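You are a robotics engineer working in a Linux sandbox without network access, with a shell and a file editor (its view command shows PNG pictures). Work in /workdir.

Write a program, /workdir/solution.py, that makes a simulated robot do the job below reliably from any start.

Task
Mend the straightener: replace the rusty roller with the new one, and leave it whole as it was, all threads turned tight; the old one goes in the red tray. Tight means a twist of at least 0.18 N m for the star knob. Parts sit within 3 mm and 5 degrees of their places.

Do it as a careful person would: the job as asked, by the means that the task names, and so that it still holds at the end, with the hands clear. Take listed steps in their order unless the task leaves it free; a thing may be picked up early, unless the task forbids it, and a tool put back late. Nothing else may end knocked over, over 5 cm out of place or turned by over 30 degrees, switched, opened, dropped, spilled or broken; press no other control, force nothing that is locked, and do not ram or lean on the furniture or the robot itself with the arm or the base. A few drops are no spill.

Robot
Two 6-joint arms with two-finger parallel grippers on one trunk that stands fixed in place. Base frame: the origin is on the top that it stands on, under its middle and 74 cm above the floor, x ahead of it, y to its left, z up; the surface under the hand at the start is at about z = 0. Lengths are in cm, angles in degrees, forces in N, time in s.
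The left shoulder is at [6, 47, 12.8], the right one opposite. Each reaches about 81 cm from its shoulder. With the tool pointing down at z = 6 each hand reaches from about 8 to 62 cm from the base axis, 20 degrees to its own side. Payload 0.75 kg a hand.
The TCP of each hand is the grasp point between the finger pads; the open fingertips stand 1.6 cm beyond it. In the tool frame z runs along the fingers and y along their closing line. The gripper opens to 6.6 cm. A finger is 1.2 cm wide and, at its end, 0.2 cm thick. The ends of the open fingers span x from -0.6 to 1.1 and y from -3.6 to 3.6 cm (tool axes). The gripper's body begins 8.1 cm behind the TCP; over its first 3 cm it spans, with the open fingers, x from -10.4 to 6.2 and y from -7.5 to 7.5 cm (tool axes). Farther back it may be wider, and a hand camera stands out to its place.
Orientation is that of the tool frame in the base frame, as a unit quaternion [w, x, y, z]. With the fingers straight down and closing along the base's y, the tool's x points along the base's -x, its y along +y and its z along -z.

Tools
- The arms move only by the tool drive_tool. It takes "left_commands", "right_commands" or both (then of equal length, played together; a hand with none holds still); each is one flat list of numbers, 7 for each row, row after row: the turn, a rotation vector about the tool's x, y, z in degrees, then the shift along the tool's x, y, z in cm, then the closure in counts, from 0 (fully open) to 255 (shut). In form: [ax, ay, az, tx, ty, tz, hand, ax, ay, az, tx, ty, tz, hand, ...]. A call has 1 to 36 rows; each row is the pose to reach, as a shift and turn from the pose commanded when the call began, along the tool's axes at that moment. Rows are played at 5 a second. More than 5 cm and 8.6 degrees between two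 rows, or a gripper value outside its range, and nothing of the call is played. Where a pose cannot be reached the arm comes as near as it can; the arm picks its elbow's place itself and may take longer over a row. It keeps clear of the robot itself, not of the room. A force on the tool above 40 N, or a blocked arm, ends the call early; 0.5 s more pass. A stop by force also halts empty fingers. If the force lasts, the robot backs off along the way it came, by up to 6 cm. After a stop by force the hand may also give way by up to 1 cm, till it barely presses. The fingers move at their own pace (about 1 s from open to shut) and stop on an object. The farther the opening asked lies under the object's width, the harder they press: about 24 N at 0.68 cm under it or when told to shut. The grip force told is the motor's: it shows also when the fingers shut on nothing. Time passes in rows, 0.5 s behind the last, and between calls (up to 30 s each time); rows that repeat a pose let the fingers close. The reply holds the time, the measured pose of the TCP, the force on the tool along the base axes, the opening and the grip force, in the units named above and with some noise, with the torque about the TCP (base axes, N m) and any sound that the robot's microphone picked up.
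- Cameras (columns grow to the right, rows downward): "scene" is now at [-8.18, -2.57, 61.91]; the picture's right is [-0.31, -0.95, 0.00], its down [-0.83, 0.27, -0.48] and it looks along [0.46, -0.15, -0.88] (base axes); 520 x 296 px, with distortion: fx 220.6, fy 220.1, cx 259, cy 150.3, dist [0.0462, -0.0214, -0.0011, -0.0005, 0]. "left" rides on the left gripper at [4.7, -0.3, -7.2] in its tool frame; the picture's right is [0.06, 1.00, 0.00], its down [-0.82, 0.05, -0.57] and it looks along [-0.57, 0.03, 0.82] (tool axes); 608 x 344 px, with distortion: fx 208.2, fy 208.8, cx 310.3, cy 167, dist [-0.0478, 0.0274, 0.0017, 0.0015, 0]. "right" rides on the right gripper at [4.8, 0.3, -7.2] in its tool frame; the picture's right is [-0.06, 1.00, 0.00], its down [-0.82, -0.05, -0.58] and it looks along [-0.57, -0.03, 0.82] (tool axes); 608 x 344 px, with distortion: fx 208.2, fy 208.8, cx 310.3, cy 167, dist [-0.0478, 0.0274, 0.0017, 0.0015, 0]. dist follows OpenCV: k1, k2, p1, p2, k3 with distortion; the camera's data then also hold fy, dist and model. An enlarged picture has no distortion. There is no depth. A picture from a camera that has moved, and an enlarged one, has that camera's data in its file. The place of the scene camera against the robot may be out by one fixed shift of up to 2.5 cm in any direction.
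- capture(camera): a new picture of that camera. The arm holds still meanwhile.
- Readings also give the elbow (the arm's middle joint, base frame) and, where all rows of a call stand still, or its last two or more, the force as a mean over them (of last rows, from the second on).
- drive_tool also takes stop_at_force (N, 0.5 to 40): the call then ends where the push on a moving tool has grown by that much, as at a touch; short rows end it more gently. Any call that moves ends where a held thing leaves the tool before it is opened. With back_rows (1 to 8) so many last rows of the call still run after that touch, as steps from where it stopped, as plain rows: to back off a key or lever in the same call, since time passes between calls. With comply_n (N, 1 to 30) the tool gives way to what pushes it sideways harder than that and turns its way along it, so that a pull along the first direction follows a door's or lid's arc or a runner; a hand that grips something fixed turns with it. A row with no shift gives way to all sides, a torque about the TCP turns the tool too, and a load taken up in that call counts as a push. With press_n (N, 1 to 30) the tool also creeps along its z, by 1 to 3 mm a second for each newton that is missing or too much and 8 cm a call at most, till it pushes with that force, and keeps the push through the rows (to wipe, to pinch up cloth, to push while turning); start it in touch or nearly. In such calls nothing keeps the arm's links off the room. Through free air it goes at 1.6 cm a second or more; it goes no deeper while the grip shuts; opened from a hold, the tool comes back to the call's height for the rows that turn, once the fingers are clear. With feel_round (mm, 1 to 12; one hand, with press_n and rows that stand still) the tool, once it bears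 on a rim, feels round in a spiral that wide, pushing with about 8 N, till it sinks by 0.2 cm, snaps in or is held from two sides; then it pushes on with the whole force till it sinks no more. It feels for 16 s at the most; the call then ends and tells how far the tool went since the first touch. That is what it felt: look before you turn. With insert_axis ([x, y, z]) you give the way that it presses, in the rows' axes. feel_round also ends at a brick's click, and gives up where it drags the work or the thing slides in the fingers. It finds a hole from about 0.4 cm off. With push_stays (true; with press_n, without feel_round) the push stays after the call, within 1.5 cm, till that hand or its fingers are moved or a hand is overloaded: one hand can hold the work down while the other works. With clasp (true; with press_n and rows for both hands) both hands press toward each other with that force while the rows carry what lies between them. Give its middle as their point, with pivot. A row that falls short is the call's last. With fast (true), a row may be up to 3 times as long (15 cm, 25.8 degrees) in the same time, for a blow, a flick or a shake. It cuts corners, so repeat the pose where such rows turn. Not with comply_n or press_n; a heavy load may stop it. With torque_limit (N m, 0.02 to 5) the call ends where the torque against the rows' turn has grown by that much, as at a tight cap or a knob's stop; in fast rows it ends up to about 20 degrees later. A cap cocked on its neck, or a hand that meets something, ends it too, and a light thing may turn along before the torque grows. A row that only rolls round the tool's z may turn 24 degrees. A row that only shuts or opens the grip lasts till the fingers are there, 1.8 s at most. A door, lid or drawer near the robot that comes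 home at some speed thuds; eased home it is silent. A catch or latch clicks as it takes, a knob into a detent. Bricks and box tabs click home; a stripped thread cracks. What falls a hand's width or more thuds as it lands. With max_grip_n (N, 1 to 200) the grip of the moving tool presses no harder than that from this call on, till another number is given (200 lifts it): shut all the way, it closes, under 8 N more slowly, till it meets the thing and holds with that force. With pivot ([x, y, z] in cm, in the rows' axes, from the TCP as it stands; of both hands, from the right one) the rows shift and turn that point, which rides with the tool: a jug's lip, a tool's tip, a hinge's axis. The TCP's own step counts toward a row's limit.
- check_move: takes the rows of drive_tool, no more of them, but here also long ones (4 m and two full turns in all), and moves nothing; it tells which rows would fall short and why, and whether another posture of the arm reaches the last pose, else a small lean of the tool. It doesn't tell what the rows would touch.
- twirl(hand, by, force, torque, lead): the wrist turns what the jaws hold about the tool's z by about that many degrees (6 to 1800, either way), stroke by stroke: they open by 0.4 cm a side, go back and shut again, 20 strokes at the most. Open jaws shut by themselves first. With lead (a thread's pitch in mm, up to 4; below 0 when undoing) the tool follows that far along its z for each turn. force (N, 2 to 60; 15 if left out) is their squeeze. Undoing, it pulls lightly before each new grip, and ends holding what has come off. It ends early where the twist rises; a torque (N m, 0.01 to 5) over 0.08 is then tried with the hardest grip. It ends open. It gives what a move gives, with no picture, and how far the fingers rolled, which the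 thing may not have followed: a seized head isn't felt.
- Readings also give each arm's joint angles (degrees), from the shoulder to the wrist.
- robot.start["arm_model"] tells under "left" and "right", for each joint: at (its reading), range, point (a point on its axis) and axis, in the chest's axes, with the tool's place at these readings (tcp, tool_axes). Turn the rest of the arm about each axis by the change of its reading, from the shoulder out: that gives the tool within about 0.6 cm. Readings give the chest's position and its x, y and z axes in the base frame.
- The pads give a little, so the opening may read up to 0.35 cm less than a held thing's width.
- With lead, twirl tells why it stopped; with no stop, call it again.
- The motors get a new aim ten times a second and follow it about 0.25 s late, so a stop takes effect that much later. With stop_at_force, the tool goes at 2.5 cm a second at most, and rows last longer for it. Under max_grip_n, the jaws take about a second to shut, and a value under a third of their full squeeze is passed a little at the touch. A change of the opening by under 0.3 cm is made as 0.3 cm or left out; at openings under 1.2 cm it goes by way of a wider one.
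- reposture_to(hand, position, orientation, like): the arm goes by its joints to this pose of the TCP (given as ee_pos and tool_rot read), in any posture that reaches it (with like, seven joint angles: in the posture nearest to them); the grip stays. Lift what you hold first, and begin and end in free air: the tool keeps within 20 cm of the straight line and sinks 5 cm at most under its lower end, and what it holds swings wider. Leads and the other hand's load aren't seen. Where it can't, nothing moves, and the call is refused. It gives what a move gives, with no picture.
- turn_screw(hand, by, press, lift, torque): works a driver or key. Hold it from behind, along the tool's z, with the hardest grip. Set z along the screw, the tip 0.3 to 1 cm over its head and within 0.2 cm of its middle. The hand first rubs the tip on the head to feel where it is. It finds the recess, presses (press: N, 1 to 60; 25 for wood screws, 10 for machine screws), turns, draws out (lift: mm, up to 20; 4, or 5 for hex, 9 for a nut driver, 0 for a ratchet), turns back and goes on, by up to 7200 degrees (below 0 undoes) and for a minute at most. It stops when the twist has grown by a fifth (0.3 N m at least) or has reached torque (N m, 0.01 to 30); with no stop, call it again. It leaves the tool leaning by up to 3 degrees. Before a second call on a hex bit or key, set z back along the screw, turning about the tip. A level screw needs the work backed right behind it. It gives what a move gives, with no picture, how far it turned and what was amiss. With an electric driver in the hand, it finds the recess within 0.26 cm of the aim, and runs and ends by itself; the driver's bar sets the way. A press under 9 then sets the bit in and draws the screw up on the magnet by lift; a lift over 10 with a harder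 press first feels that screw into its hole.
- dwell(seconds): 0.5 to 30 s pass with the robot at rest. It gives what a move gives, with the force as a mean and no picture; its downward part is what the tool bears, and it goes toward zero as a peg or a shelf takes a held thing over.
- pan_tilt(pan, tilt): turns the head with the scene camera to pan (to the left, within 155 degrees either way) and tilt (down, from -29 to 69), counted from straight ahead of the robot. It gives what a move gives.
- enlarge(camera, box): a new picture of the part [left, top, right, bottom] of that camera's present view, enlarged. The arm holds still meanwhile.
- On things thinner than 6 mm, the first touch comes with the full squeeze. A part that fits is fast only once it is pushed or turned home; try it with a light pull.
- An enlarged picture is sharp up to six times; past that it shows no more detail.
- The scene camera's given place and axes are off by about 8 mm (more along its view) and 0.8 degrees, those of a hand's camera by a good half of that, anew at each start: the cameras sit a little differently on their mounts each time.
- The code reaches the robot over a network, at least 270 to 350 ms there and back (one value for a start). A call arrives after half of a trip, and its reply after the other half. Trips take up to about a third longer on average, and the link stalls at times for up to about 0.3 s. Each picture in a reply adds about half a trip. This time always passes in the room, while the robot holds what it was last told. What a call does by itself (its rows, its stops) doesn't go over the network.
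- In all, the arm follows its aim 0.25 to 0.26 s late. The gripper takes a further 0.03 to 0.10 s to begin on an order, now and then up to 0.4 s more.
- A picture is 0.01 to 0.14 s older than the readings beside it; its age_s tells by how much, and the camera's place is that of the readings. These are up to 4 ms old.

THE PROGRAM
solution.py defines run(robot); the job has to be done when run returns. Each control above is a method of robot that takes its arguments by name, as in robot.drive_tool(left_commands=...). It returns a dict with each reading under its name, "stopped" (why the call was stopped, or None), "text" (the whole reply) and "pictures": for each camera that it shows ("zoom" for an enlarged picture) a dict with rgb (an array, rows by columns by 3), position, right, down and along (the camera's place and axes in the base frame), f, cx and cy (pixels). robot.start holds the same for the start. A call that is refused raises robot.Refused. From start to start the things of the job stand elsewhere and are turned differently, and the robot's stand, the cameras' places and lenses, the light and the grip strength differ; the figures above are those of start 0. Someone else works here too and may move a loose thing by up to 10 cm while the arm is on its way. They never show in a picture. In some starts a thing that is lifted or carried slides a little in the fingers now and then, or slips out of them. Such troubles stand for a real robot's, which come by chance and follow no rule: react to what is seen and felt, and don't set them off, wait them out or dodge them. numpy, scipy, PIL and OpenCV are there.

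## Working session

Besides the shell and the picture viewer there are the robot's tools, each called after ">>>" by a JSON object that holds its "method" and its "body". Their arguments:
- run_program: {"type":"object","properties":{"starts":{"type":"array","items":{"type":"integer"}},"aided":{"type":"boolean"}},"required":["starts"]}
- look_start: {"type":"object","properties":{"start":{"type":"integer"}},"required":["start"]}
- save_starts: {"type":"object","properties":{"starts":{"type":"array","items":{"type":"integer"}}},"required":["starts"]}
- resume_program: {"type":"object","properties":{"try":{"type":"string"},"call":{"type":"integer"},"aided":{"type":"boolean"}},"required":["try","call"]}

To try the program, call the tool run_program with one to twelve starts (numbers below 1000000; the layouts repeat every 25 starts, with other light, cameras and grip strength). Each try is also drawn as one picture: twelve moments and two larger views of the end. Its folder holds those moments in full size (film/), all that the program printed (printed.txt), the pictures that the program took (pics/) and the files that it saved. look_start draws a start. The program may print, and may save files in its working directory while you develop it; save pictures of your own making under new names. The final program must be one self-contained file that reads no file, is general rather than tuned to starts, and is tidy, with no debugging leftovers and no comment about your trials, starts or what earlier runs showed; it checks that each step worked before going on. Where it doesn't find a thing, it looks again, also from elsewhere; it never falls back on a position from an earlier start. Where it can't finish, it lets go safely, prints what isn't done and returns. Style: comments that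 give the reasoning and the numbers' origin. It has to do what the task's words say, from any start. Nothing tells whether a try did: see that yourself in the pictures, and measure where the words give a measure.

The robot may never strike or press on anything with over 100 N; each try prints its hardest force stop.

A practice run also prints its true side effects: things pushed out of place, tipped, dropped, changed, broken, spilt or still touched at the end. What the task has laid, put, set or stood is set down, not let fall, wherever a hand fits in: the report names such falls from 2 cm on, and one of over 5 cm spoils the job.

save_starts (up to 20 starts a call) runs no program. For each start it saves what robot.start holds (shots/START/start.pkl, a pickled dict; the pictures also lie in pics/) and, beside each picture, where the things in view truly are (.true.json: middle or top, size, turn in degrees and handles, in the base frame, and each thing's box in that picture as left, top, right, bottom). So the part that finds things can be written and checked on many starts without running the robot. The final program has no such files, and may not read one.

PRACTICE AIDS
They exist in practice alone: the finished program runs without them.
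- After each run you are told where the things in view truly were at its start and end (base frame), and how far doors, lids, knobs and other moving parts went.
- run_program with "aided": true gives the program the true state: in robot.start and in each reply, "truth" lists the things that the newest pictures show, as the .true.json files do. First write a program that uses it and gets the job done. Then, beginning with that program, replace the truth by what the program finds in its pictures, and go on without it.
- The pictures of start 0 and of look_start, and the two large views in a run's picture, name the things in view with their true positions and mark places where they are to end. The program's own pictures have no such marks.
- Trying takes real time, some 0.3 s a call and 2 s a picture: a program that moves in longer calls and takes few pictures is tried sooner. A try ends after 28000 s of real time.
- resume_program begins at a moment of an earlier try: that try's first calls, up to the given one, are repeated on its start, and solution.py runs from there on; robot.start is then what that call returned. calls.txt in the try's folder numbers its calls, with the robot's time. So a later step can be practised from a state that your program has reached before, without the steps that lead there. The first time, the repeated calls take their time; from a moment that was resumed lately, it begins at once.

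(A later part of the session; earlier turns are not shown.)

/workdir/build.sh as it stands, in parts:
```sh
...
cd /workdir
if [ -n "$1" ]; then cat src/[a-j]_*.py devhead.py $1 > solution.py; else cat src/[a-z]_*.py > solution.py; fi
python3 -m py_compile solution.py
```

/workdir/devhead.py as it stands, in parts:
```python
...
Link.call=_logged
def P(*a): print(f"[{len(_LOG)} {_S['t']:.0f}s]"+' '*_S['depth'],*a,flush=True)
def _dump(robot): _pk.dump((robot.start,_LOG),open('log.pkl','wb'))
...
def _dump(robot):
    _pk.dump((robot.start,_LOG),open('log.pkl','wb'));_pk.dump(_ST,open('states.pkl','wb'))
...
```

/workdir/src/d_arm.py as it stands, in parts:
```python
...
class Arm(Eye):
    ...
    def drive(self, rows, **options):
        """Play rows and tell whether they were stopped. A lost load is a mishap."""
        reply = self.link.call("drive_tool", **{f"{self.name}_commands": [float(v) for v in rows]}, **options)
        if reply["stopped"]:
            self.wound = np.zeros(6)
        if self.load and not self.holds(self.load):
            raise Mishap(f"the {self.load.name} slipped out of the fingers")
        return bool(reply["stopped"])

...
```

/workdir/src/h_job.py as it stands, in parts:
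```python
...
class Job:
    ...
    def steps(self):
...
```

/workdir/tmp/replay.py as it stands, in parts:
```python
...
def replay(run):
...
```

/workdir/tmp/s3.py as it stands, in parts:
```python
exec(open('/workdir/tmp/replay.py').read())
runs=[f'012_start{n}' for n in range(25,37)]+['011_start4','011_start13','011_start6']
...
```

```bash
cd /workdir && cat src/g_hands.py src/h_job.py
```

```text
# ---------------------------------------------------------------- handling parts

class Hands:
    """Takes parts up and puts them down, one arm at a time while the other rests."""

    HOVER = 5.0  # the hand looks from this far above a grasp; it also lifts a roller off its axle

    def __init__(self, bench, sight, arms):
        self.bench, self.sight, self.arms = bench, sight, arms
        self.oriented = set()

    def nearest(self, *frames):
        return min(self.arms, key=lambda arm: max(arm.span(frame) for frame in frames))

    def withdraw(self, but=None):
        for arm in self.arms:
            if arm is not but and length(arm.tool()[:3, 3] - arm.rest[:3, 3]) > 6:
                self.follow(arm, arm.rest)

    def travel(self, arm, goal, opening=None):
        self.withdraw(but=arm)
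        self.follow(arm, goal, opening)

    def follow(self, arm, goal, opening=None):
        if opening:
            arm.set_opening(opening)
        if not arm.move(*self.bench.route(arm, goal, max(opening or 0, arm.reading("grip_width")))):
            raise Mishap("the hand met something on its way")

    def viewpoint(self, arm, frame, height, headings=range(0, 360, 30)):
        """A tool pose from which the camera looks down on a place, or None."""
        poses = [pointing_down(np.r_[frame[:2, 3], height], heading) @ pose(turn=rot([0, slant, 0]))
                 for heading in headings for slant in (0, -15, -30, 15)]
        return self.bench.best_pose(arm, poses, arm.FULL_OPENING, None, 0)

    def acquaint(self, arm):
        """Before an arm's first work: find its camera's mount, and its error against the straightener."""
        if arm in self.oriented:
            return
        bench, calibrated = self.bench, arm.calibrate()
        stud = min((bench.seat(knob) for knob in bench.knobs), key=arm.span)
        inward = bearing(bench.straightener[:2, 3] - stud[:2, 3])
        for height, turn in ((16, 0), (20, 20), (14, -20), (24, 0)):
            self.travel(arm, pointing_down(np.r_[stud[:2, 3], height], inward + turn))
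            calibrated = calibrated or arm.calibrate()
            if calibrated and self.sight.orient(arm, arm.look(), afresh=True):
                break
        else:
            raise Trouble(f"the {arm.name} hand's camera does not make out the straightener")
        if not self.oriented:
            # The arm knows where it is better than the scene camera does, so all is moved to suit it.
            shift = pose(np.r_[arm.read_tool()[:2, 3] - arm.tool()[:2, 3], 0])
            bench.shift(shift)
            for eye in (arm, self.sight.head):
                eye.learn(shift @ eye.camera())
        self.oriented.add(arm)

    def glance(self, arm, thing, heights=(0,)):
        view = arm.look()
        self.sight.orient(arm, view, thing)
        return self.sight.spot(arm, thing, view, heights=heights)

    def locate(self, arm, thing):
        """Find a thing near where it was: from where the hand is, from higher up and from other
        sides, and then with the scene camera. A fallen part may lie on the straightener."""
        heights = (0, BASE_TOP, COLLAR_SEAT, KNOB_SEAT) if isinstance(thing, Part) else (0,)
        if self.glance(arm, thing, heights):
            return
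        outward = arm.outward(thing.place)
        for turn in (0, 110, -110):
            goal = self.viewpoint(arm, thing.place, 17, outward + turn + np.array([0, -25, 25]))
            if goal is not None:
                self.travel(arm, goal)
                if self.glance(arm, thing, heights):
                    return
        self.travel(arm, arm.rest)
        self.survey(thing, heights)

    def survey(self, thing, heights=(0,)):
        head = self.sight.head
        for pan, tilt in self.sight.HEAD_POSES:
            head.turn(pan, tilt)
            wide = head.look()
            centre = self.bench.straightener if thing.place is None else thing.place
            close = head.look_at(carry(inverse(head.camera()), centre[:3, 3]), 18)
            if self.sight.spot(head, thing, close, 18, heights) or self.sight.spot(head, thing, wide, 45):
                return
        raise Trouble(f"the {thing.name} is not to be found")

    def stance(self, part):
        """The frame by which a part is grasped: level, and for a round one with no turn."""
        place = self.bench.seat(part) if self.bench.seated(part) else part.place
        return levelled(place) if part is self.bench.plate else pose(place[:3, 3])

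    def surround(self, arm, part):
        """Bring the open fingers around a part, following it if it has been moved."""
        headings = part.headings
        if part is self.bench.plate:  # it cannot be turned round in the hand, and has to go back on
            seat = self.bench.seat(part)
            headings = [min(headings, key=lambda heading: abs(wrap(heading + bearing(seat[:3, 0]) - arm.outward(seat))))]
        for _ in range(5):
            stance = self.stance(part)
            slants = (0,) if part in self.bench.knobs and self.bench.seated(part) else (0, -10, 10, -20, 20, -30, 30)
            grasp = self.bench.best_pose(arm, [part.grasp(stance, heading, slant) for heading in headings
                                               for slant in slants], part.opening, part, self.HOVER)
            if grasp is None:
                raise Trouble(f"the hand does not get at the {part.name}")
            self.travel(arm, raised(grasp, self.HOVER), part.opening)
            self.locate(arm, part)
            grasp = self.stance(part) @ inverse(stance) @ grasp
            miss = arm.miss(raised(grasp, self.HOVER))
            if length(miss[3:]) < 1.6 and length(miss[:3]) < 8:
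                if not arm.move(raised(grasp, 3), grasp, stride=1.2, stop_at_force=25):
                    raise Mishap("the fingers met something")
                arm.settle(grasp, part.pinch, yaw=0.6 if part is self.bench.plate else 3)
                return grasp
        raise Mishap(f"the {part.name} does not stay where it was seen")

    def clasp(self, arm, part):
        arm.grip(0)
        if not arm.holds(part):
            raise Mishap(f"the fingers missed the {part.name}")

    def lift(self, arm, part):
        """Raise a clasped part straight up, off its pin if it is on one."""
        part.held = inverse(arm.tool()) @ part.place
        height = (part.travel if self.bench.seated(part, 1.2) else 0) + 1.5
        arm.load, part.place = part, None
        if not arm.move(raised(arm.tool(), height), stride=0.6):
            raise Mishap(f"the {part.name} sticks")
        self.sight.inspect(arm)

    def placing(self, arm, place, lift):
        """A tool pose that puts the held part at a place; a round part may have any turn there."""
        part = arm.load
        spins = (0,) if part is self.bench.plate else range(0, 360, 15)
        return self.bench.best_pose(arm, [turned(place, spin) @ inverse(part.held) for spin in spins],
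                                    part.opening, part, lift)

    def lower(self, arm, goal, beyond):
        """Lower the hand to goal and then by steps up to beyond cm farther, until it is borne.
        Each step that it does not follow adds some 10 N."""
        for depth in np.arange(0, beyond + 0.01, 0.3):
            aim = raised(goal, -depth)
            if not arm.move(aim, stride=0.6, touching=True, stop_at_force=25) or arm.miss(aim)[5] < -0.22:
                return

    def release(self, arm, part):
        arm.ease()
        part.place = arm.tool() @ part.held
        arm.grip(part.opening)
        arm.move(raised(arm.tool(), self.HOVER), stride=1.5)

    def set_down(self, arm, goal):
        self.travel(arm, raised(goal, 1.5))
        self.lower(arm, raised(goal, 0.2), 1.5)
        self.release(arm, arm.load)

    def park(self, arm):
        """Stand the held part on a free spot of the bench."""
        for place in self.bench.free_places(arm, arm.load):
            goal = self.placing(arm, place, self.HOVER)
            if goal is not None and self.bench.room(goal, arm.load.opening) > 2.8:
                return self.set_down(arm, goal)
        raise Trouble(f"there is no room for the {arm.load.name}")

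    def put_in_tray(self, arm):
        tray = self.bench.tray
        for _ in range(4):
            floor = raised(levelled(tray.place), TRAY_FLOOR)
            goal = self.placing(arm, floor, 7)
            if goal is None:
                raise Trouble("the hand does not get into the tray")
            self.travel(arm, raised(goal, 7))
            self.locate(arm, tray)
            if length(tray.place[:2, 3] - floor[:2, 3]) < 1.2:
                return self.set_down(arm, goal)
        raise Mishap("the tray does not stay where it was seen")

    def line_up(self, arm, goal):
        """Hold the part just above its pin, by sight of both; gives the tool's pose for the seat."""
        part = arm.load
        self.travel(arm, raised(goal, part.travel + 1.5))
        view = arm.look()
        if not self.sight.inspect(arm, view):
            raise Mishap(f"the {part.name} sits askew in the fingers")
        if part is not self.bench.plate:
            self.sight.orient(arm, view)
        seat = self.bench.seat(part)
        if part is not self.bench.plate:
            seat = pose(seat[:3, 3], levelled(arm.tool() @ part.held)[:3, :3])
        return seat @ inverse(part.held)

    def put_on(self, arm):
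        """Slide the held part down over its pin."""
        part = arm.load
        goal = self.placing(arm, self.bench.seat(part), self.HOVER)
        if goal is None:
            raise Trouble(f"the hand does not get the {part.name} to its place")
        for _ in range(6):
            goal = self.line_up(arm, goal)
            above = raised(goal, part.travel + 0.3)
            arm.move(above, stride=0.8)
            arm.settle(above, part.held[:3, 3], tilt=0.5, yaw=0.2 if part is self.bench.plate else 3)
            # 0.55 cm down the pin shows whether it has entered, and costs 20 N if it has not.
            entered = raised(goal, part.travel - 0.55)
            arm.move(entered, stride=0.3, touching=True)
            if arm.miss(entered)[5] > -0.3:
                self.lower(arm, goal, 0.6)
                self.sight.inspect(arm)
                part.place = arm.tool() @ part.held
                if self.bench.seated(part):
                    return self.release(arm, part)
                part.place = None
            arm.move(raised(arm.tool(), above[2, 3] + 1 - arm.tool()[2, 3]), stride=0.6)
        raise Trouble(f"the {part.name} does not go onto its place")

    def recover(self, arm, part):
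        """After a mishap: get the hand up, and note where a lost part must have fallen."""
        if arm.load and not arm.holds(part):
            part.place = pose(np.r_[(arm.tool() @ part.held)[:2, 3], 0], levelled(arm.tool() @ part.held)[:3, :3])
            arm.load = None
        if not arm.load:
            arm.grip(max(part.opening, arm.reading("grip_width")))
        arm.move(raised(arm.tool(), max(1, 12 - arm.tool()[2, 3])), stride=1.0)


# ---------------------------------------------------------------- the knobs' threads

class Threads:
    """Turns the knobs in strokes of the wrist, letting go to turn back."""

    PITCH = 0.125  # an M8 thread
    FULL_TURN = 2016  # degrees, for the 0.7 cm by which a stud reaches into its knob
    CLEAR = 4.5  # an opening that clears the lobes
    TWIST = 0.28  # N m: the task's 0.18, and 0.1 for the noise of the reading

    def __init__(self, bench, sight, hands):
        self.bench, self.sight, self.hands = bench, sight, hands
        self.tight = set()

    def sweep(self, arm, knob):
        """The longest range of headings through which the hand can turn over the knob."""
        seat = pose(self.bench.seat(knob)[:3, 3])
        headings = arm.outward(seat) + np.arange(-150, 151, 15)  # the wrist rolls 175 degrees either way
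        clear = [self.bench.room(knob.grasp(seat, heading), knob.opening, None, knob) > 1 for heading in headings]
        run = max((list(group) for free, group in groupby(zip(clear, headings), key=lambda pair: pair[0]) if free),
                  key=len, default=[])
        if len(run) < 5:
            raise Trouble(f"there is no room to turn the {knob.name}")
        return run[0][1], run[-1][1]

    def swing(self, arm, heading):
        outward = arm.outward(arm.tool())
        arm.roll(heading - outward - wrap(heading_of(arm.tool()) - outward))

    def regrip(self, arm, knob, heading, undone):
        """Take the knob anew at a heading, when it has been undone by so many degrees."""
        arm.grip(self.CLEAR)
        self.swing(arm, heading)
        knob.place = raised(self.bench.seat(knob), self.PITCH * np.clip(undone, 0, self.FULL_TURN) / 360)
        arm.settle(knob.grasp(pose(knob.place[:3, 3]), heading), knob.pinch, across=0.1, height=0.2, tilt=1, yaw=6)
        self.hands.clasp(arm, knob)

    def comes_off(self, arm):
        """Pull lightly. A free knob comes 0.7 cm; on the thread the hand gives 0.2 cm at the most."""
        start = arm.tool()
        arm.move(raised(start, 0.75), touching=True)
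        if arm.tool()[2, 3] - start[2, 3] > 0.42:
            return True
        arm.ease()
        return False

    def unscrew(self, arm, knob):
        """With the fingers around the knob, turn it until it is free in them."""
        self.tight.discard(knob)
        low, high = self.sweep(arm, knob)
        undone = (knob.place[2, 3] - self.bench.seat(knob)[2, 3]) / self.PITCH * 360
        undone = undone if undone > 700 else 0
        while undone < 2 * self.FULL_TURN:
            self.regrip(arm, knob, low, undone)
            arm.roll(high - low, self.PITCH * (high - low) / 360)
            undone += high - low
            if undone > self.FULL_TURN - 360 and self.comes_off(arm):
                knob.place = pose(carry(arm.tool(), knob.pinch) - knob.pinch_height * UP)
                return
        raise Trouble(f"the {knob.name} does not come off")

    def screw_on(self, arm):
        knob = arm.load
        low, high = self.sweep(arm, knob)
        seat = self.bench.seat(knob)
        goal = self.hands.placing(arm, seat, self.hands.HOVER)
        for _ in range(5):
            self.hands.line_up(arm, goal)
            self.swing(arm, high)
            start = pose(seat[:3, 3], levelled(arm.tool() @ knob.held)[:3, :3]) @ inverse(knob.held)
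            above = raised(start, knob.travel + 0.3)
            arm.move(above, stride=0.8)
            arm.settle(above, knob.held[:3, 3])
            self.hands.lower(arm, raised(start, knob.travel - 0.1), 0.6)
            arm.roll(low - high, -0.1, pace=15, torque_limit=0.15)
            if not self.comes_off(arm):
                return self.run_down(arm, knob, low, high)
        raise Trouble(f"the {knob.name} does not take the thread")

    def run_down(self, arm, knob, low, high):
        """Turn the knob, which has been on its thread for a stroke at most, until it is tight."""
        frictions = []
        for undone in np.arange(self.FULL_TURN - (high - low), -self.FULL_TURN, low - high):
            self.regrip(arm, knob, high, undone)
            if not arm.roll(low - high, -self.PITCH * (high - low) / 360, pace=15, torque_limit=0.1):
                frictions.append(arm.twist())
            elif self.tighten(arm, knob, high, undone, np.median(frictions or 0.15)):
                return
        raise Trouble(f"the {knob.name} does not get tight")

    def tighten(self, arm, knob, heading, undone, friction):
        """Turn on in steps of 3 degrees, about 0.07 N m each, until the wrist gives enough twist
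        beyond its own friction. The pads hold best at some point within a lobe's 60 degrees."""
        self.regrip(arm, knob, heading, undone)
        for _ in range(25):
            arm.roll(-3)
            if arm.twist() - friction > self.TWIST:
                self.tight.add(knob)
                arm.grip(self.CLEAR)
                arm.move(raised(arm.tool(), self.hands.HOVER), stride=1.5)
                return True
        return False

    def fastened(self, knob):
        return knob in self.tight and self.bench.seated(knob)


# ---------------------------------------------------------------- the job

class Job:
    def __init__(self, robot):
        link = Link(robot)
        self.arms = [Arm(link, side) for side in ("right", "left")]
        self.bench = Bench(self.arms)
        self.sight = Sight(self.bench, Head(link))
        self.hands = Hands(self.bench, self.sight, self.arms)
        self.threads = Threads(self.bench, self.sight, self.hands)

    def look_around(self):
        bench, sight = self.bench, self.sight
        view = sight.find_straightener()
        for part in (bench.plate, *bench.knobs):
            part.place = bench.seat(part)
        for thing in (bench.leaflet, bench.tray, bench.spare):
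            if not sight.spot(sight.head, thing, view):
                self.hands.survey(thing)

    def bring(self, arm, part, put, arrived):
        """Take a part, put it somewhere and look whether it has arrived; after a mishap, again."""
        hands = self.hands
        hands.acquaint(arm)
        for _ in range(6):
            try:
                if not arm.load:
                    hands.surround(arm, part)
                    if part in self.bench.knobs and self.bench.seated(part, 0.9):
                        self.threads.unscrew(arm, part)
                    else:
                        hands.clasp(arm, part)
                    hands.lift(arm, part)
                put(arm)
            except Mishap as mishap:
                print(f"Trying again: {mishap}.")
                hands.recover(arm, part)
            if not arm.load:
                hands.locate(arm, part)
                if arrived(part):
                    return
        raise Trouble(f"the {part.name} did not get to its place")

    def take_off(self, part):
        self.bring(self.hands.nearest(part.place), part, self.hands.park, lambda part: part.place[2, 3] < 1)

    def put_back(self, part):
        self.bring(self.hands.nearest(part.place, self.bench.seat(part)), part, self.hands.put_on, self.bench.seated)

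    def fasten(self, knob):
        self.bring(self.hands.nearest(self.bench.seat(knob)), knob, self.threads.screw_on, self.threads.fastened)

    def find_rusty(self):
        bench = self.bench
        arm = self.hands.nearest(bench.straightener)
        for height in (15, 20, 12):
            self.hands.travel(arm, self.hands.viewpoint(arm, bench.straightener, height), arm.FULL_OPENING)
            view = arm.look()
            self.sight.orient(arm, view)
            if self.sight.find_rusty(arm, view):
                return
        raise Trouble("no roller looks rusty")

    def discard_rusty(self):
        bench = self.bench
        self.bring(self.hands.nearest(bench.rusty.place, bench.tray.place), bench.rusty, self.hands.put_in_tray, bench.in_tray)

    def check_tray(self):
        bench = self.bench
        self.hands.withdraw()
        self.hands.survey(bench.tray)
        self.hands.survey(bench.rusty, (TRAY_FLOOR, 0))
        if not bench.in_tray(bench.rusty):
            self.discard_rusty()

    def steps(self):
        bench = self.bench
        first, second = bench.knobs
        return [("find the things", self.look_around),
                ("take off the second knob", lambda: self.take_off(second)),
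                ("take off the first knob", lambda: self.take_off(first)),
                ("take off the bridge plate", lambda: self.take_off(bench.plate)),
                ("find the rusty roller", self.find_rusty),
                ("take off its collar", lambda: self.take_off(bench.collar)),
                ("put the rusty roller in the red tray", self.discard_rusty),
                ("put on the new roller", lambda: self.put_back(bench.spare)),
                ("put back the collar", lambda: self.put_back(bench.collar)),
                ("put back the bridge plate", lambda: self.put_back(bench.plate)),
                ("screw on the first knob", lambda: self.fasten(first)),
                ("screw on the second knob", lambda: self.fasten(second)),
                ("see that the rusty roller is still in the tray", self.check_tray)]
```

```bash
cd /workdir && python3 - <<'E'
s=open('devhead.py').read()
s=s.replace('''def P(*a): print(f"[{len(_LOG)} {_S['t']:.0f}s]"+' '*_S['depth'],*a,flush=True)''','''_TF=open('trace.txt','w')
def P(*a): print(f"[{len(_LOG)} {_S['t']:.0f}s]"+' '*_S['depth'],*a,flush=True,file=_TF)''')
open('devhead.py','w').write(s)
E
cat > e.py <<'E'

def run(robot):
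    job=Job(robot)
    try:
        for name,f in job.steps():
            P('=====',name);f()
        P('ALL DONE');print('ALL DONE')
    except Exception as e:
        P(_tb.format_exc());print('FAILED',name,repr(e))
    _dump(robot)
E
ls runs/013_start43 runs/013_start43/film; awk '/take off the bridge/,0' runs/013_start43/printed.txt | cut -c1-260 | head -70
```

```text
runs/013_start43:
calls.txt
film
film.png
log.pkl
pics
printed.txt
solution.py
states.pkl

runs/013_start43/film:
00_0s.png
01_32s.png
02_49s.png
03_76s.png
04_102s.png
05_130s.png
06_156s.png
07_202s.png
08_251s.png
09_315s.png
10_369s.png
11_434s.png
[146 288s] ===== take off the bridge plate
[147 294s] follow right miss[ 0.35  0.42  0.14 -0.23  0.13  0.06] [ 13.92 -10.06  12.89] h-269.2 lean[ 0.42 -0.35] F[-2.  -5.5 -0.6] M[ 0.07 -0.02 -0.12] w3.38
[148 294s] orient right True turn[ 0.85  0.91 -0.42] shift[-0.52 -0.04 -0.02]
[148 294s] spot right bridge plate True [ 13.7  -10.31   5.54] r[ 0.09 -0.97  0.89] rel [ 0.   -0.03  5.54] r[ 0.09 -0.98 -0.06] true [([14.1, -10.0, 6.7], -90.0, 1)]
[153 304s] settle miss[-0.19  0.03 -0.09 -0.   -0.    0.05] [13.69 -9.93  7.91] h-269.0 lean[0.03 0.19] F[-0.3  0.7 -3.3] M[-0.04 -0.01  0.11] w3.38
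[154 305s] clasp bridge plate [13.69 -9.86  7.97] h-269.1 lean[0.11 0.26] F[ 0.2 -0.3  0.5] M[0.09 0.05 0.09] w1.37
[156 307s] inspect bridge plate True held [ 0.42 -0.01  2.4 ] axis[-0.44  0.46] yaw-90.1 rel [ 0.03 -0.16  8.12] r[-0.82 -0.41  0.06] true [([14.1, -10.2, 9.3], -90.0, 1)]
[157 314s]  !! stopped in row 5 (right hand): the held thing left the tool; the commanded pose is now the measured one ['stopped in row 5 (right hand): the held thing left the tool; the commanded pose is now the measured one']
Trying again: the bridge plate slipped out of the fingers.
[160 317s] orient right True turn[ 0.66  0.95 -0.57] shift[-0.33 -0.12  0.03]
[160 317s] spot right bridge plate True [ 24.32 -13.68   2.26] r[ -0.54   2.57 160.92] rel [10.57 -3.57  2.26] r[ -0.52   2.56 159.97] true [([24.4, -13.5, 1.4], -110.0, 178)]
[162 334s] follow right miss[-0.15  0.08  0.   -0.07 -0.03 -0.13] [ 24.24 -14.09   9.77] h-109.0 lean[3.33 9.55] F[ 1.  -0.9  2.6] M[-0.06  0.06  0.1 ] w3.38
[163 334s] orient right True turn[ 0.43  1.1  -0.51] shift[-0.48 -0.1  -0.2 ]
[163 334s] spot right bridge plate True [ 24.33 -13.52   2.15] r[  0.81   3.32 161.16] rel [10.57 -3.41  2.15] r[  0.83   3.3  160.21] true [([24.4, -13.5, 1.4], -110.0, 178)]
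[174 349s] settle miss[-0.02  0.   -0.    0.03 -0.14  0.01] [ 24.15 -13.82   4.52] h-108.8 lean[3.21 9.44] F[0.3 3.2 0.5] M[-0.09  0.02 -0.05] w3.38
Trying again: the fingers missed the bridge plate.
[178 354s] orient right True turn[ 0.72  0.9  -0.47] shift[-0.46 -0.16 -0.11]
[178 354s] spot right bridge plate True [ 24.31 -13.57   2.14] r[  1.81   2.39 160.95] rel [10.56 -3.46  2.14] r[  1.83   2.36 160.  ] true [([24.4, -13.5, 1.4], -110.0, 178)]
[179 357s] follow right miss[-0.06  0.02 -0.02 -0.06  0.16  0.04] [ 24.22 -14.17   9.48] h-109.0 lean[3.27 9.47] F[1.8 0.2 2.6] M[-0.07  0.05  0.05] w3.38
[180 357s] orient right True turn[ 0.71  0.88 -0.72] shift[-0.46 -0.19 -0.12]
[180 357s] spot right bridge plate True [ 24.33 -13.56   2.18] r[  0.31   2.8  160.89] rel [10.58 -3.46  2.18] r[  0.33   2.78 159.94] true [([24.4, -13.5, 1.4], -110.0, 178)]
[182 363s] settle miss[-0.06  0.07 -0.14  0.03 -0.04  0.1 ] [ 24.16 -13.97   4.46] h-108.9 lean[3.3  9.47] F[ 0.3 -0.3 -2.5] M[ 0.05 -0.04 -0.04] w3.38
Trying again: the fingers missed the bridge plate.
[186 368s] orient right True turn[ 0.74  0.74 -0.52] shift[-0.47 -0.16 -0.06]
[186 368s] spot right bridge plate True [ 24.35 -13.5    2.22] r[  0.57   2.92 161.05] rel [10.6  -3.39  2.22] r[  0.59   2.91 160.09] true [([24.4, -13.5, 1.4], -110.0, 178)]
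[187 372s] follow right miss[ 0.11  0.04 -0.03  0.07  0.07  0.02] [ 24.14 -14.01   9.58] h-108.9 lean[3.26 9.3 ] F[ 0.1 -0.5  3.2] M[-0.06  0.06 -0.01] w3.38
[188 372s] orient right True turn[ 0.54  0.94 -0.65] shift[-0.49 -0.2  -0.14]
[188 372s] spot right bridge plate True [ 24.35 -13.52   2.18] r[  0.54   2.92 160.99] rel [10.59 -3.42  2.18] r[  0.57   2.9  160.03] true [([24.4, -13.5, 1.4], -110.0, 178)]
[199 386s] settle miss[-0.19  0.15 -0.13  0.05 -0.01  0.05] [ 24.14 -13.96   4.51] h-108.9 lean[3.37 9.6 ] F[-0.2  1.9  0.8] M[-0.01  0.   -0.06] w3.38
Trying again: the fingers missed the bridge plate.
[203 392s] orient right True turn[ 0.66  0.73 -0.55] shift[-0.46 -0.17 -0.05]
[203 392s] spot right bridge plate True [ 24.32 -13.58   2.2 ] r[  0.75   2.43 160.96] rel [10.57 -3.47  2.2 ] r[  0.77   2.42 160.01] true [([24.4, -13.5, 1.4], -110.0, 178)]
[204 395s] follow right miss[-0.18  0.17 -0.08 -0.02 -0.05  0.09] [ 24.19 -13.97   9.48] h-108.9 lean[3.4  9.58] F[-0.6  2.   3.7] M[-0.05  0.06 -0.09] w3.38
[205 395s] orient right True turn[ 0.66  0.76 -0.67] shift[-0.5  -0.21 -0.1 ]
[205 395s] spot right bridge plate True [ 24.36 -13.55   2.2 ] r[  0.9    2.73 160.9 ] rel [10.6  -3.44  2.2 ] r[  0.92   2.71 159.94] true [([24.4, -13.5, 1.4], -110.0, 178)]
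[212 406s] settle miss[-0.21  0.26 -0.18 -0.03 -0.   -0.06] [ 24.23 -13.98   4.63] h-108.9 lean[3.48 9.62] F[-1.5 -5.5  0.5] M[-0.01  0.04  0.01] w3.38
Trying again: the fingers missed the bridge plate.
[216 412s] orient right True turn[ 0.61  0.76 -0.6 ] shift[-0.45 -0.17 -0.09]
[216 412s] spot right bridge plate True [ 24.32 -13.57   2.16] r[  0.43   2.74 161.01] rel [10.57 -3.46  2.16] r[  0.45   2.73 160.06] true [([24.4, -13.5, 1.4], -110.0, 178)]
[217 415s] follow right miss[-0.27  0.38  0.12  0.05  0.17  0.07] [ 24.12 -14.19   9.46] h-109.1 lean[3.63 9.67] F[0.1 0.1 2.6] M[-0.08  0.    0.08] w3.38
[218 415s] orient right True turn[ 0.61  0.82 -0.71] shift[-0.48 -0.19 -0.13]
[218 415s] spot right bridge plate True [ 24.36 -13.5    2.2 ] r[  0.38   3.21 161.  ] rel [10.6  -3.39  2.2 ] r[  0.4    3.19 160.05] true [([24.4, -13.5, 1.4], -110.0, 178)]
[227 428s] settle miss[ 0.05  0.01 -0.2  -0.03  0.01 -0.06] [ 24.23 -13.94   4.64] h-108.8 lean[3.21 9.37] F[ 0.1  1.6 -3.6] M[ 0.02 -0.06 -0.07] w3.38
Trying again: the fingers missed the bridge plate.
[231 434s] orient right True turn[ 0.65  0.74 -0.58] shift[-0.45 -0.19 -0.09]
[231 434s] spot right bridge plate True [ 24.34 -13.52   2.19] r[  0.65   2.83 161.01] rel [10.59 -3.42  2.19] r[  0.67   2.81 160.05] true [([24.4, -13.5, 1.4], -110.0, 178)]
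[231 434s] Traceback (most recent call last):
  File "solution.py", line 1666, in run
    P('=====',name);f()
                    ~^^
  File "solution.py", line 1584, in <lambda>
    ("take off the bridge plate", lambda: self.take_off(bench.plate)),
                                          ~~~~~~~~~~~~~^^^^^^^^^^^^^
  File "solution.py", line 1547, in take_off
    self.bring(self.hands.nearest(part.place), part, self.hands.park, lambda part: part.place[2, 3] < 1)
    ~~~~~~~~~~^^^^^^^^^^^^^^^^^^^^^^^^^^^^^^^^^^^^^^^^^^^^^^^^^^^^^^^^^^^^^^^^^^^^^^^^^^^^^^^^^^^^^^^^^^
  File "solution.py", line 1544, in bring
    raise Trouble(f"the {part.name} did not get to its place")
<run_path>.Trouble: the bridge plate did not get to its place

....................................................................................................................................................................................................................................................................
```

View /workdir/runs/013_start43/film.png

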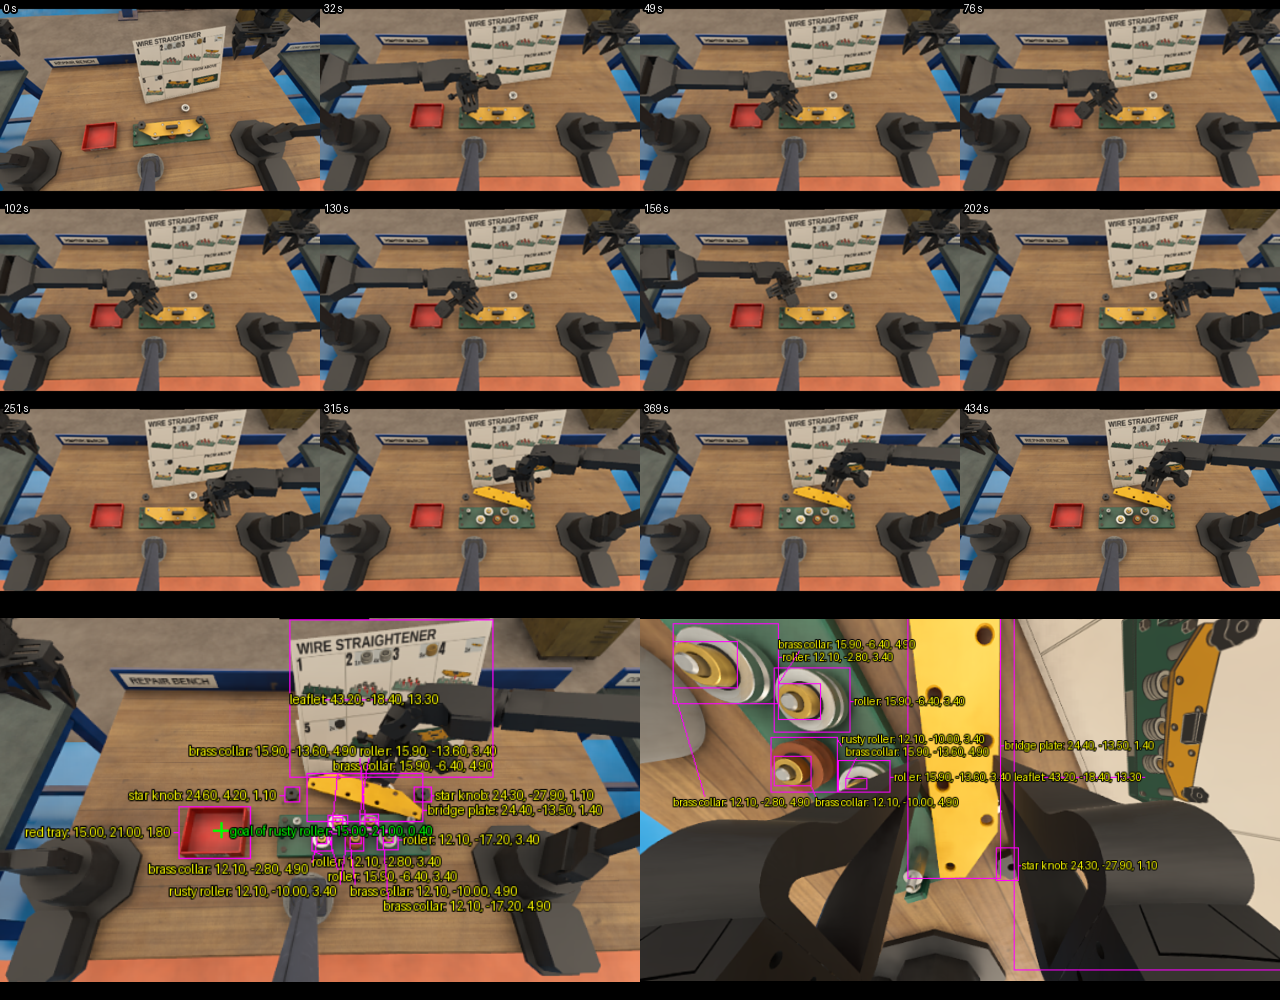

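```bash
cd /workdir && grep -n -B3 -A8 "left the tool" runs/013_start49/printed.txt | cut -c1-250; grep -l "left the tool" runs/*/printed.txt; cat tmp/replay.py; ls runs/013_start43/pics | tail -20
```

```text
109-[157 312s] settle miss[-0.07 -0.12 -0.02  0.01 -0.02 -0.04] [13.78 -4.64  7.99] h-269.7 lean[-0.12  0.07] F[-0.6 -1.2 -3.2] M[ 0.09 -0.06 -0.04] w3.4
110-[158 314s] clasp bridge plate [13.78 -4.64  8.03] h-269.7 lean[-0.12  0.07] F[-0.4  2.2  1. ] M[-0.03  0.07 -0.04] w1.35
111-[160 316s] inspect bridge plate True held [ 0.41 -0.02  2.45] axis[-0.14  0.84] yaw-90.1 rel [-0.02 -0.25  8.02] r[-0.56 -0.56  0.08] true [([14.1, -5.2, 9.2], -90.0, 1)]
112:[161 322s]  !! stopped in row 4 (right hand): the held thing left the tool; the commanded pose is now the measured one ['stopped in row 4 (right hand): the held thing left the tool; the commanded pose is now the measured one']
113-Trying again: the bridge plate slipped out of the fingers.
114-[164 325s] orient right False turn[ 1.27  0.42 -0.12] shift[-0.08  0.27  0.16]
115-[164 325s] spot right bridge plate True [12.   -6.94  5.99] r[0.16 8.1  0.52] rel [-1.79 -1.93  5.99] r[0.18 8.1  0.25] true [([12.6, -6.9, 7.3], -90.0, 10)]
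116-[165 338s] follow right miss[ 0.06 -0.03  0.17  0.09  0.01 -0.11] [11.91 -6.6  13.56] h-269.6 lean[-0.03 -0.06] F[-2.3 -6.  -1.5] M[ 0.09 -0.01 -0.06] w3.4
117-[166 338s] orient right True turn[ 1.38  0.46 -0.13] shift[-0.07  0.26  0.22]
118-[166 338s] spot right bridge plate True [12.04 -6.9   6.04] r[0.58 6.1  0.54] rel [-1.75 -1.88  6.04] r[0.59 6.1  0.27] true [([12.6, -6.9, 7.3], -90.0, 10)]
119-[170 346s] settle miss[ 0.23 -0.14 -0.11  0.01  0.02  0.05] [12.03 -6.57  8.44] h-269.3 lean[-0.14 -0.23] F[ 0.8  6.3 -1.1] M[ 0.04 -0.04 -0.04] w3.4
120-[171 348s] clasp bridge plate [12.05 -6.66  8.47] h-269.2 lean[-0.05 -0.47] F[ 0.9  2.9 -0.4] M[ 0.11  0.04 -0.05] w1.35
runs/013_start43/printed.txt
runs/013_start49/printed.txt
# rebuild per-picture state from a log
exec(open('/workdir/dev.py').read())
def replay(run):
    start,log=pickle.load(open(f'/workdir/runs/{run}/log.pkl','rb'))
    out=[];rd=start
    for k,(n,kw,o) in enumerate(log):
        if 'left_ee_pos' in o: rd=o
        if n in('capture','enlarge'):
            h=kw['camera'];p=o['pictures']['zoom' if n=='enlarge' else h]
            out.append(dict(k=k+1,hand=h,view=View(p),rd=rd,truth=o.get('truth'),zoom=n=='enlarge'))
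    return start,log,{d['k']:d for d in out}
class FakeRobot:
    def __init__(s,start): s.start=start
def arms_of(start,P):
    link=Link(FakeRobot(start));arms={}
    for h in('right','left'):
        a=Arm(link,h);vs=[d['view'] for d in P.values() if d['hand']==h][:2]
        if len(vs)==2:
            link.readings=[d for d in P.values() if d['hand']==h][0]['rd']
            m,f=a.fingers();r=fit_model([a.first_view],m,f,9,[.5]*6);fi=fit_model(vs,m,r.frame,1.5,[.5]*6);a.mount=inverse(fi.frame)
        link.readings=start;arms[h]=a
    return link,arms
197_right.json
197_right.png
213_right.json
213_right.png
215_right.json
215_right.png
221_right.json
221_right.png
224_right.json
224_right.png
240_right.json
240_right.png
242_right.json
242_right.png
254_right.json
254_right.png
256_right.json
256_right.png
270_right.json
270_right.png
```

```bash
cd /workdir && cat dev.py; cat > tmp/c1.py <<'E'
exec(open('/workdir/tmp/replay.py').read())
import sys
for run,ks in (('013_start43',(154,155,157,158,159)),('013_start49',(158,159,161,162,163))):
    start,log,P=replay(run)
    for k in ks:
        n,kw,o=log[k-1]
        print(run,k,n,{q:v for q,v in kw.items() if 'commands' not in q})
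        for q,v in kw.items():
            if 'commands' in q: print(np.array(v).reshape(-1,7).round(1)[:8], len(v)//7)
        print('\n'.join(l for l in o['text'].split('\n') if not l.startswith(('left','chest','head'))))
E
python3 tmp/c1.py
```

```text
import sys,pickle,json,glob,os
sys.path.insert(0,'/workdir')
for _f in sorted(glob.glob('/workdir/src/[a-j]_*.py')): exec(compile(open(_f).read(),_f,'exec'))
np.set_printoptions(precision=2,suppress=True,linewidth=170)
def save(f,im): cv2.imwrite(f,np.ascontiguousarray(im[...,::-1]))
def shot(s): return pickle.load(open(f'/workdir/shots/{s}/start.pkl','rb'))
def truth(s):
    d={}
    for x in json.load(open(f'/workdir/shots/{s}/pics/000_scene.true.json'))['things']: d.setdefault(x['name'],x)
    return d
def rd_tool(o,h):
    q=o[h+'_tool_rot'];return pose(o[h+'_ee_pos'],Rotation.from_quat([*q[1:],q[0]]).as_matrix())
def overlay(v,model,frame,covers=(),sc=1,im=None,shade=False):
    if im is None: im=cv2.resize(v.rgb,None,fx=sc,fy=sc,interpolation=cv2.INTER_CUBIC)
    if shade:
        yy,xx=np.mgrid[0:v.size[1]:6,0:v.size[0]:6];u=np.c_[xx.ravel(),yy.ravel()].astype(float);X=rays(v,u)*30
        for m,f in covers:
            for a in u[m.hides(f,X)]: cv2.circle(im,(int(a[0]*sc),int(a[1]*sc)),0,(0,128,255),-1)
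    for view,pts,ac,hits,found,span in match_edges([v],model,frame,.2,covers):
        u=v.project(carry(frame,pts));e=np.abs(((u-hits)*ac).sum(1))
        for a,o,ee in zip(u,found,e): cv2.circle(im,tuple(np.round((a+.5)*sc-.5).astype(int).tolist()),1 if sc>1 or v.focal[0]>400 else 0,(0,255,0) if o and ee<1 else (255,0,0),-1)
    return im
def rays(v,u):
    K=np.array([[v.focal[0],0,v.centre[0]],[0,v.focal[1],v.centre[1]],[0,0,1]])
    n=cv2.undistortPoints(np.asarray(u,float).reshape(-1,1,2),K,v.dist).reshape(-1,2);return np.c_[n,np.ones(len(n))]
def rect(v,C,z,x0,x1,y0,y1,ppc=50,grid=1):
    ys=y1-np.arange(int(round((y1-y0)*ppc)))/ppc;xs=x1-np.arange(int(round((x1-x0)*ppc)))/ppc
    Y,X=np.meshgrid(ys,xs);im=v.sample(v.rgb,v.project(carry(C,np.stack([X,Y,0*X+z],-1))))
    if grid:
        o=im.copy()
        for x in np.arange(np.ceil(x0),x1,grid): r=int(round((x1-x)*ppc));cv2.line(o,(0,r),(im.shape[1],r),(0,255,255),1);cv2.putText(im,f'{x:g}',(0,r-2),0,.35,(255,0,255))
        for y in np.arange(np.ceil(y0),y1,grid): c=int(round((y1-y)*ppc));cv2.line(o,(c,0),(c,im.shape[0]),(0,255,255),1);cv2.putText(im,f'{y:g}',(c+2,10),0,.35,(255,0,255))
        im=cv2.addWeighted(im,.75,o,.25,0)
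    return im
def tile(ims,cols):
    h=max(i.shape[0] for i in ims);w=max(i.shape[1] for i in ims);W=np.zeros((h*((len(ims)+cols-1)//cols),w*cols,3),np.uint8)
    for k,i in enumerate(ims): W[(k//cols)*h:(k//cols)*h+i.shape[0],(k%cols)*w:(k%cols)*w+i.shape[1]]=i
    return W
def pic(path):
    d=json.load(open(path[:-4]+'.json'));d['rgb']=cv2.imread(path)[...,::-1].copy();return View(d)
013_start43 154 drive_tool {}
[[  0.   0.   0.   0.   0.   0. 255.]] 1
time: 305.2
right_ee_pos: [13.76, -9.35, 7.99]
right_tool_rot: [-0.013, 0.715, -0.699, 0.001]
right_contact_force: [0.2, -0.3, 0.5]
right_mean force: [0.19, 1.25, -1.08]
right_wrist_torque: [0.09, 0.05, 0.09]
right_grip_width: 1.37
right_gripper_force: 33.2
right_joint angles: [78.8, 10.1, 0.0, 106.3, -1.0, 62.4, -12.0]
right_elbow: [8.2, -36.1, 41.32]
right joints allow a turn about the tool's z of: [180.0, -160.0]
013_start43 155 drive_tool {}
[[ -0.    0.1  -0.1   0.   -0.   -0.6 255. ]
 [ -0.    0.   -0.2   0.   -0.   -1.2 255. ]
 [ -0.    0.   -0.3   0.   -0.   -1.8 255. ]
 [ -0.    0.   -0.4  -0.   -0.   -2.4 255. ]
 [ -0.1   0.   -0.4  -0.   -0.   -2.8 255. ]
 [ -0.1   0.   -0.5  -0.   -0.   -3.  255. ]] 6
time: 307.2
right_ee_pos: [13.78, -9.5, 10.54]
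right_tool_rot: [-0.008, 0.715, -0.699, 0.004]
right_contact_force: [-0.9, 1.5, -7.2]
right_wrist_torque: [0.11, -0.02, -0.11]
right_grip_width: 1.37
right_gripper_force: 33.1
right_joint angles: [78.8, 8.4, 0.0, 103.3, -1.0, 67.8, -12.2]
right_elbow: [7.99, -36.89, 41.6]
right joints allow a turn about the tool's z of: [180.0, -160.0]
013_start43 157 drive_tool {}
[[ -0.3   0.9   0.3   2.4  -1.9   0.1 255. ]
 [ -0.4   1.1   0.6   4.3  -3.8  -0.3 255. ]
 [ -0.4   1.1   1.    6.3  -5.4  -0.7 255. ]
 [ -0.5   1.1   1.4   8.4  -6.8  -1.2 255. ]
 [ -0.5   1.    1.7  10.5  -8.   -1.6 255. ]
 [ -0.5   1.    2.1  12.6  -9.1  -2.1 255. ]
 [ -0.5   1.    2.4  14.8  -9.9  -2.5 255. ]
 [ -0.6   0.9   2.8  16.9 -10.5  -3.  255. ]] 20
time: 313.8
right_ee_pos: [21.13, -17.63, 12.64]
right_tool_rot: [-0.01, 0.708, -0.706, 0.0]
right_contact_force: [-0.3, -1.8, -0.3]
right_wrist_torque: [0.02, 0.01, -0.01]
right_grip_width: 0.0
right_gripper_force: 25.2
right_joint angles: [62.9, -2.7, 0.0, 113.1, -0.4, 68.6, -27.1]
right_elbow: [8.1, -43.0, 42.99]
right joints allow a turn about the tool's z of: [200.0, -140.0]
stopped in row 5 (right hand): the held thing left the tool; the commanded pose is now the measured one
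013_start43 158 drive_tool {}
[[  0.   0.   0.   0.   0.   0. 124.]] 1
time: 315.4
right_ee_pos: [21.13, -17.62, 12.65]
right_tool_rot: [-0.01, 0.708, -0.706, 0.0]
right_contact_force: [-1.1, -1.2, 0.2]
right_mean force: [-0.63, -1.31, -0.55]
right_wrist_torque: [0.05, 0.04, 0.0]
right_grip_width: 3.38
right_gripper_force: 0.0
right_joint angles: [62.9, -2.7, 0.0, 113.0, -0.4, 68.6, -27.2]
right_elbow: [8.1, -43.0, 42.99]
right joints allow a turn about the tool's z of: [200.0, -140.0]
013_start43 159 drive_tool {}
[[  0.4  -0.7  -0.   -0.2  -0.1  -1.1 124. ]
 [  0.4  -0.7  -0.   -0.2  -0.1  -1.4 124. ]
 [  0.4  -0.7  -0.1  -0.2  -0.1  -1.6 124. ]] 3
time: 316.9
right_ee_pos: [21.21, -17.59, 13.59]
right_tool_rot: [-0.009, 0.708, -0.706, 0.001]
right_contact_force: [-0.6, 0.9, -4.7]
right_wrist_torque: [0.04, -0.06, -0.01]
right_grip_width: 3.38
right_gripper_force: 0.0
right_joint angles: [62.9, -3.1, 0.0, 111.6, -0.4, 70.5, -27.1]
right_elbow: [8.0, -43.09, 43.09]
right joints allow a turn about the tool's z of: [200.0, -140.0]
013_start49 158 drive_tool {}
[[  0.   0.   0.   0.   0.   0. 255.]] 1
time: 314.0
right_ee_pos: [14.06, -4.62, 7.87]
right_tool_rot: [-0.009, 0.71, -0.705, 0.006]
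right_contact_force: [-0.4, 2.2, 1.0]
right_mean force: [-0.25, 1.53, -1.68]
right_wrist_torque: [-0.03, 0.07, -0.04]
right_grip_width: 1.35
right_gripper_force: 33.0
right_joint angles: [79.8, 18.7, 0.0, 93.8, -1.2, 67.1, -10.2]
right_elbow: [8.69, -32.0, 39.31]
right joints allow a turn about the tool's z of: [180.0, -160.0]
013_start49 159 drive_tool {}
[[ -0.   -0.   -0.1  -0.   -0.   -0.6 255. ]
 [ -0.   -0.   -0.1  -0.   -0.   -1.2 255. ]
 [ -0.   -0.   -0.1  -0.   -0.   -1.8 255. ]
 [ -0.   -0.1  -0.1  -0.   -0.   -2.4 255. ]
 [ -0.   -0.1  -0.1  -0.   -0.   -2.8 255. ]
 [ -0.   -0.1  -0.1  -0.   -0.1  -2.9 255. ]] 6
time: 316.1
right_ee_pos: [14.04, -4.8, 10.31]
right_tool_rot: [-0.005, 0.71, -0.705, 0.008]
right_contact_force: [-0.2, 1.2, -6.6]
right_wrist_torque: [0.1, -0.01, -0.07]
right_grip_width: 1.35
right_gripper_force: 33.0
right_joint angles: [79.8, 17.2, 0.0, 91.2, -1.2, 71.9, -10.3]
right_elbow: [8.58, -32.71, 39.7]
right joints allow a turn about the tool's z of: [180.0, -160.0]
013_start49 161 drive_tool {}
[[ -0.3   0.5   0.5   2.4   2.   -0.2 255. ]
 [ -0.4   0.4   0.7   4.5   3.6  -0.9 255. ]
 [ -0.5   0.3   0.8   6.6   5.   -1.6 255. ]
 [ -0.6   0.7   1.    8.9   6.3  -2.3 255. ]
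 [ -0.6   0.6   1.2  11.2   7.4  -3.  255. ]
 [ -0.7   0.5   1.4  13.4   8.4  -3.7 255. ]
 [ -0.7   0.4   1.5  15.    9.   -4.2 255. ]
 [ -0.7   0.4   1.5  15.7   9.3  -4.4 255. ]] 14
time: 322.2
right_ee_pos: [8.61, -12.53, 12.99]
right_tool_rot: [0.014, -0.704, 0.71, 0.001]
right_contact_force: [-0.2, 0.6, 1.7]
right_wrist_torque: [-0.09, 0.02, -0.03]
right_grip_width: 0.0
right_gripper_force: 25.7
right_joint angles: [86.2, -0.3, 0.0, 109.4, -1.0, 69.7, -3.0]
right_elbow: [6.4, -41.21, 42.79]
right joints allow a turn about the tool's z of: [170.0, -170.0]
stopped in row 4 (right hand): the held thing left the tool; the commanded pose is now the measured one
013_start49 162 drive_tool {}
[[  0.   0.   0.   0.   0.   0. 124.]] 1
time: 323.9
right_ee_pos: [8.61, -12.56, 12.99]
right_tool_rot: [0.013, -0.705, 0.71, 0.001]
right_contact_force: [0.8, -1.0, -0.6]
right_mean force: [-0.02, -1.51, -0.22]
right_wrist_torque: [0.06, -0.03, -0.01]
right_grip_width: 3.4
right_gripper_force: 0.1
right_joint angles: [86.2, -0.3, 0.0, 109.4, -1.0, 69.8, -3.0]
right_elbow: [6.4, -41.21, 42.79]
right joints allow a turn about the tool's z of: [170.0, -170.0]
013_start49 163 drive_tool {}
[[  0.   -0.8  -0.1  -0.2  -0.   -1.1 124. ]
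 [  0.   -0.8  -0.1  -0.2  -0.   -1.4 124. ]
 [  0.   -0.8  -0.1  -0.2  -0.   -1.6 124. ]] 3
time: 325.4
right_ee_pos: [8.58, -12.62, 13.92]
right_tool_rot: [0.01, -0.704, 0.71, -0.002]
right_contact_force: [-1.1, 0.7, -4.7]
right_wrist_torque: [0.08, -0.01, 0.02]
right_grip_width: 3.4
right_gripper_force: 0.0
right_joint angles: [86.2, -0.7, 0.0, 108.0, -1.0, 72.0, -3.0]
right_elbow: [6.4, -41.4, 42.88]
right joints allow a turn about the tool's z of: [170.0, -170.0]
```

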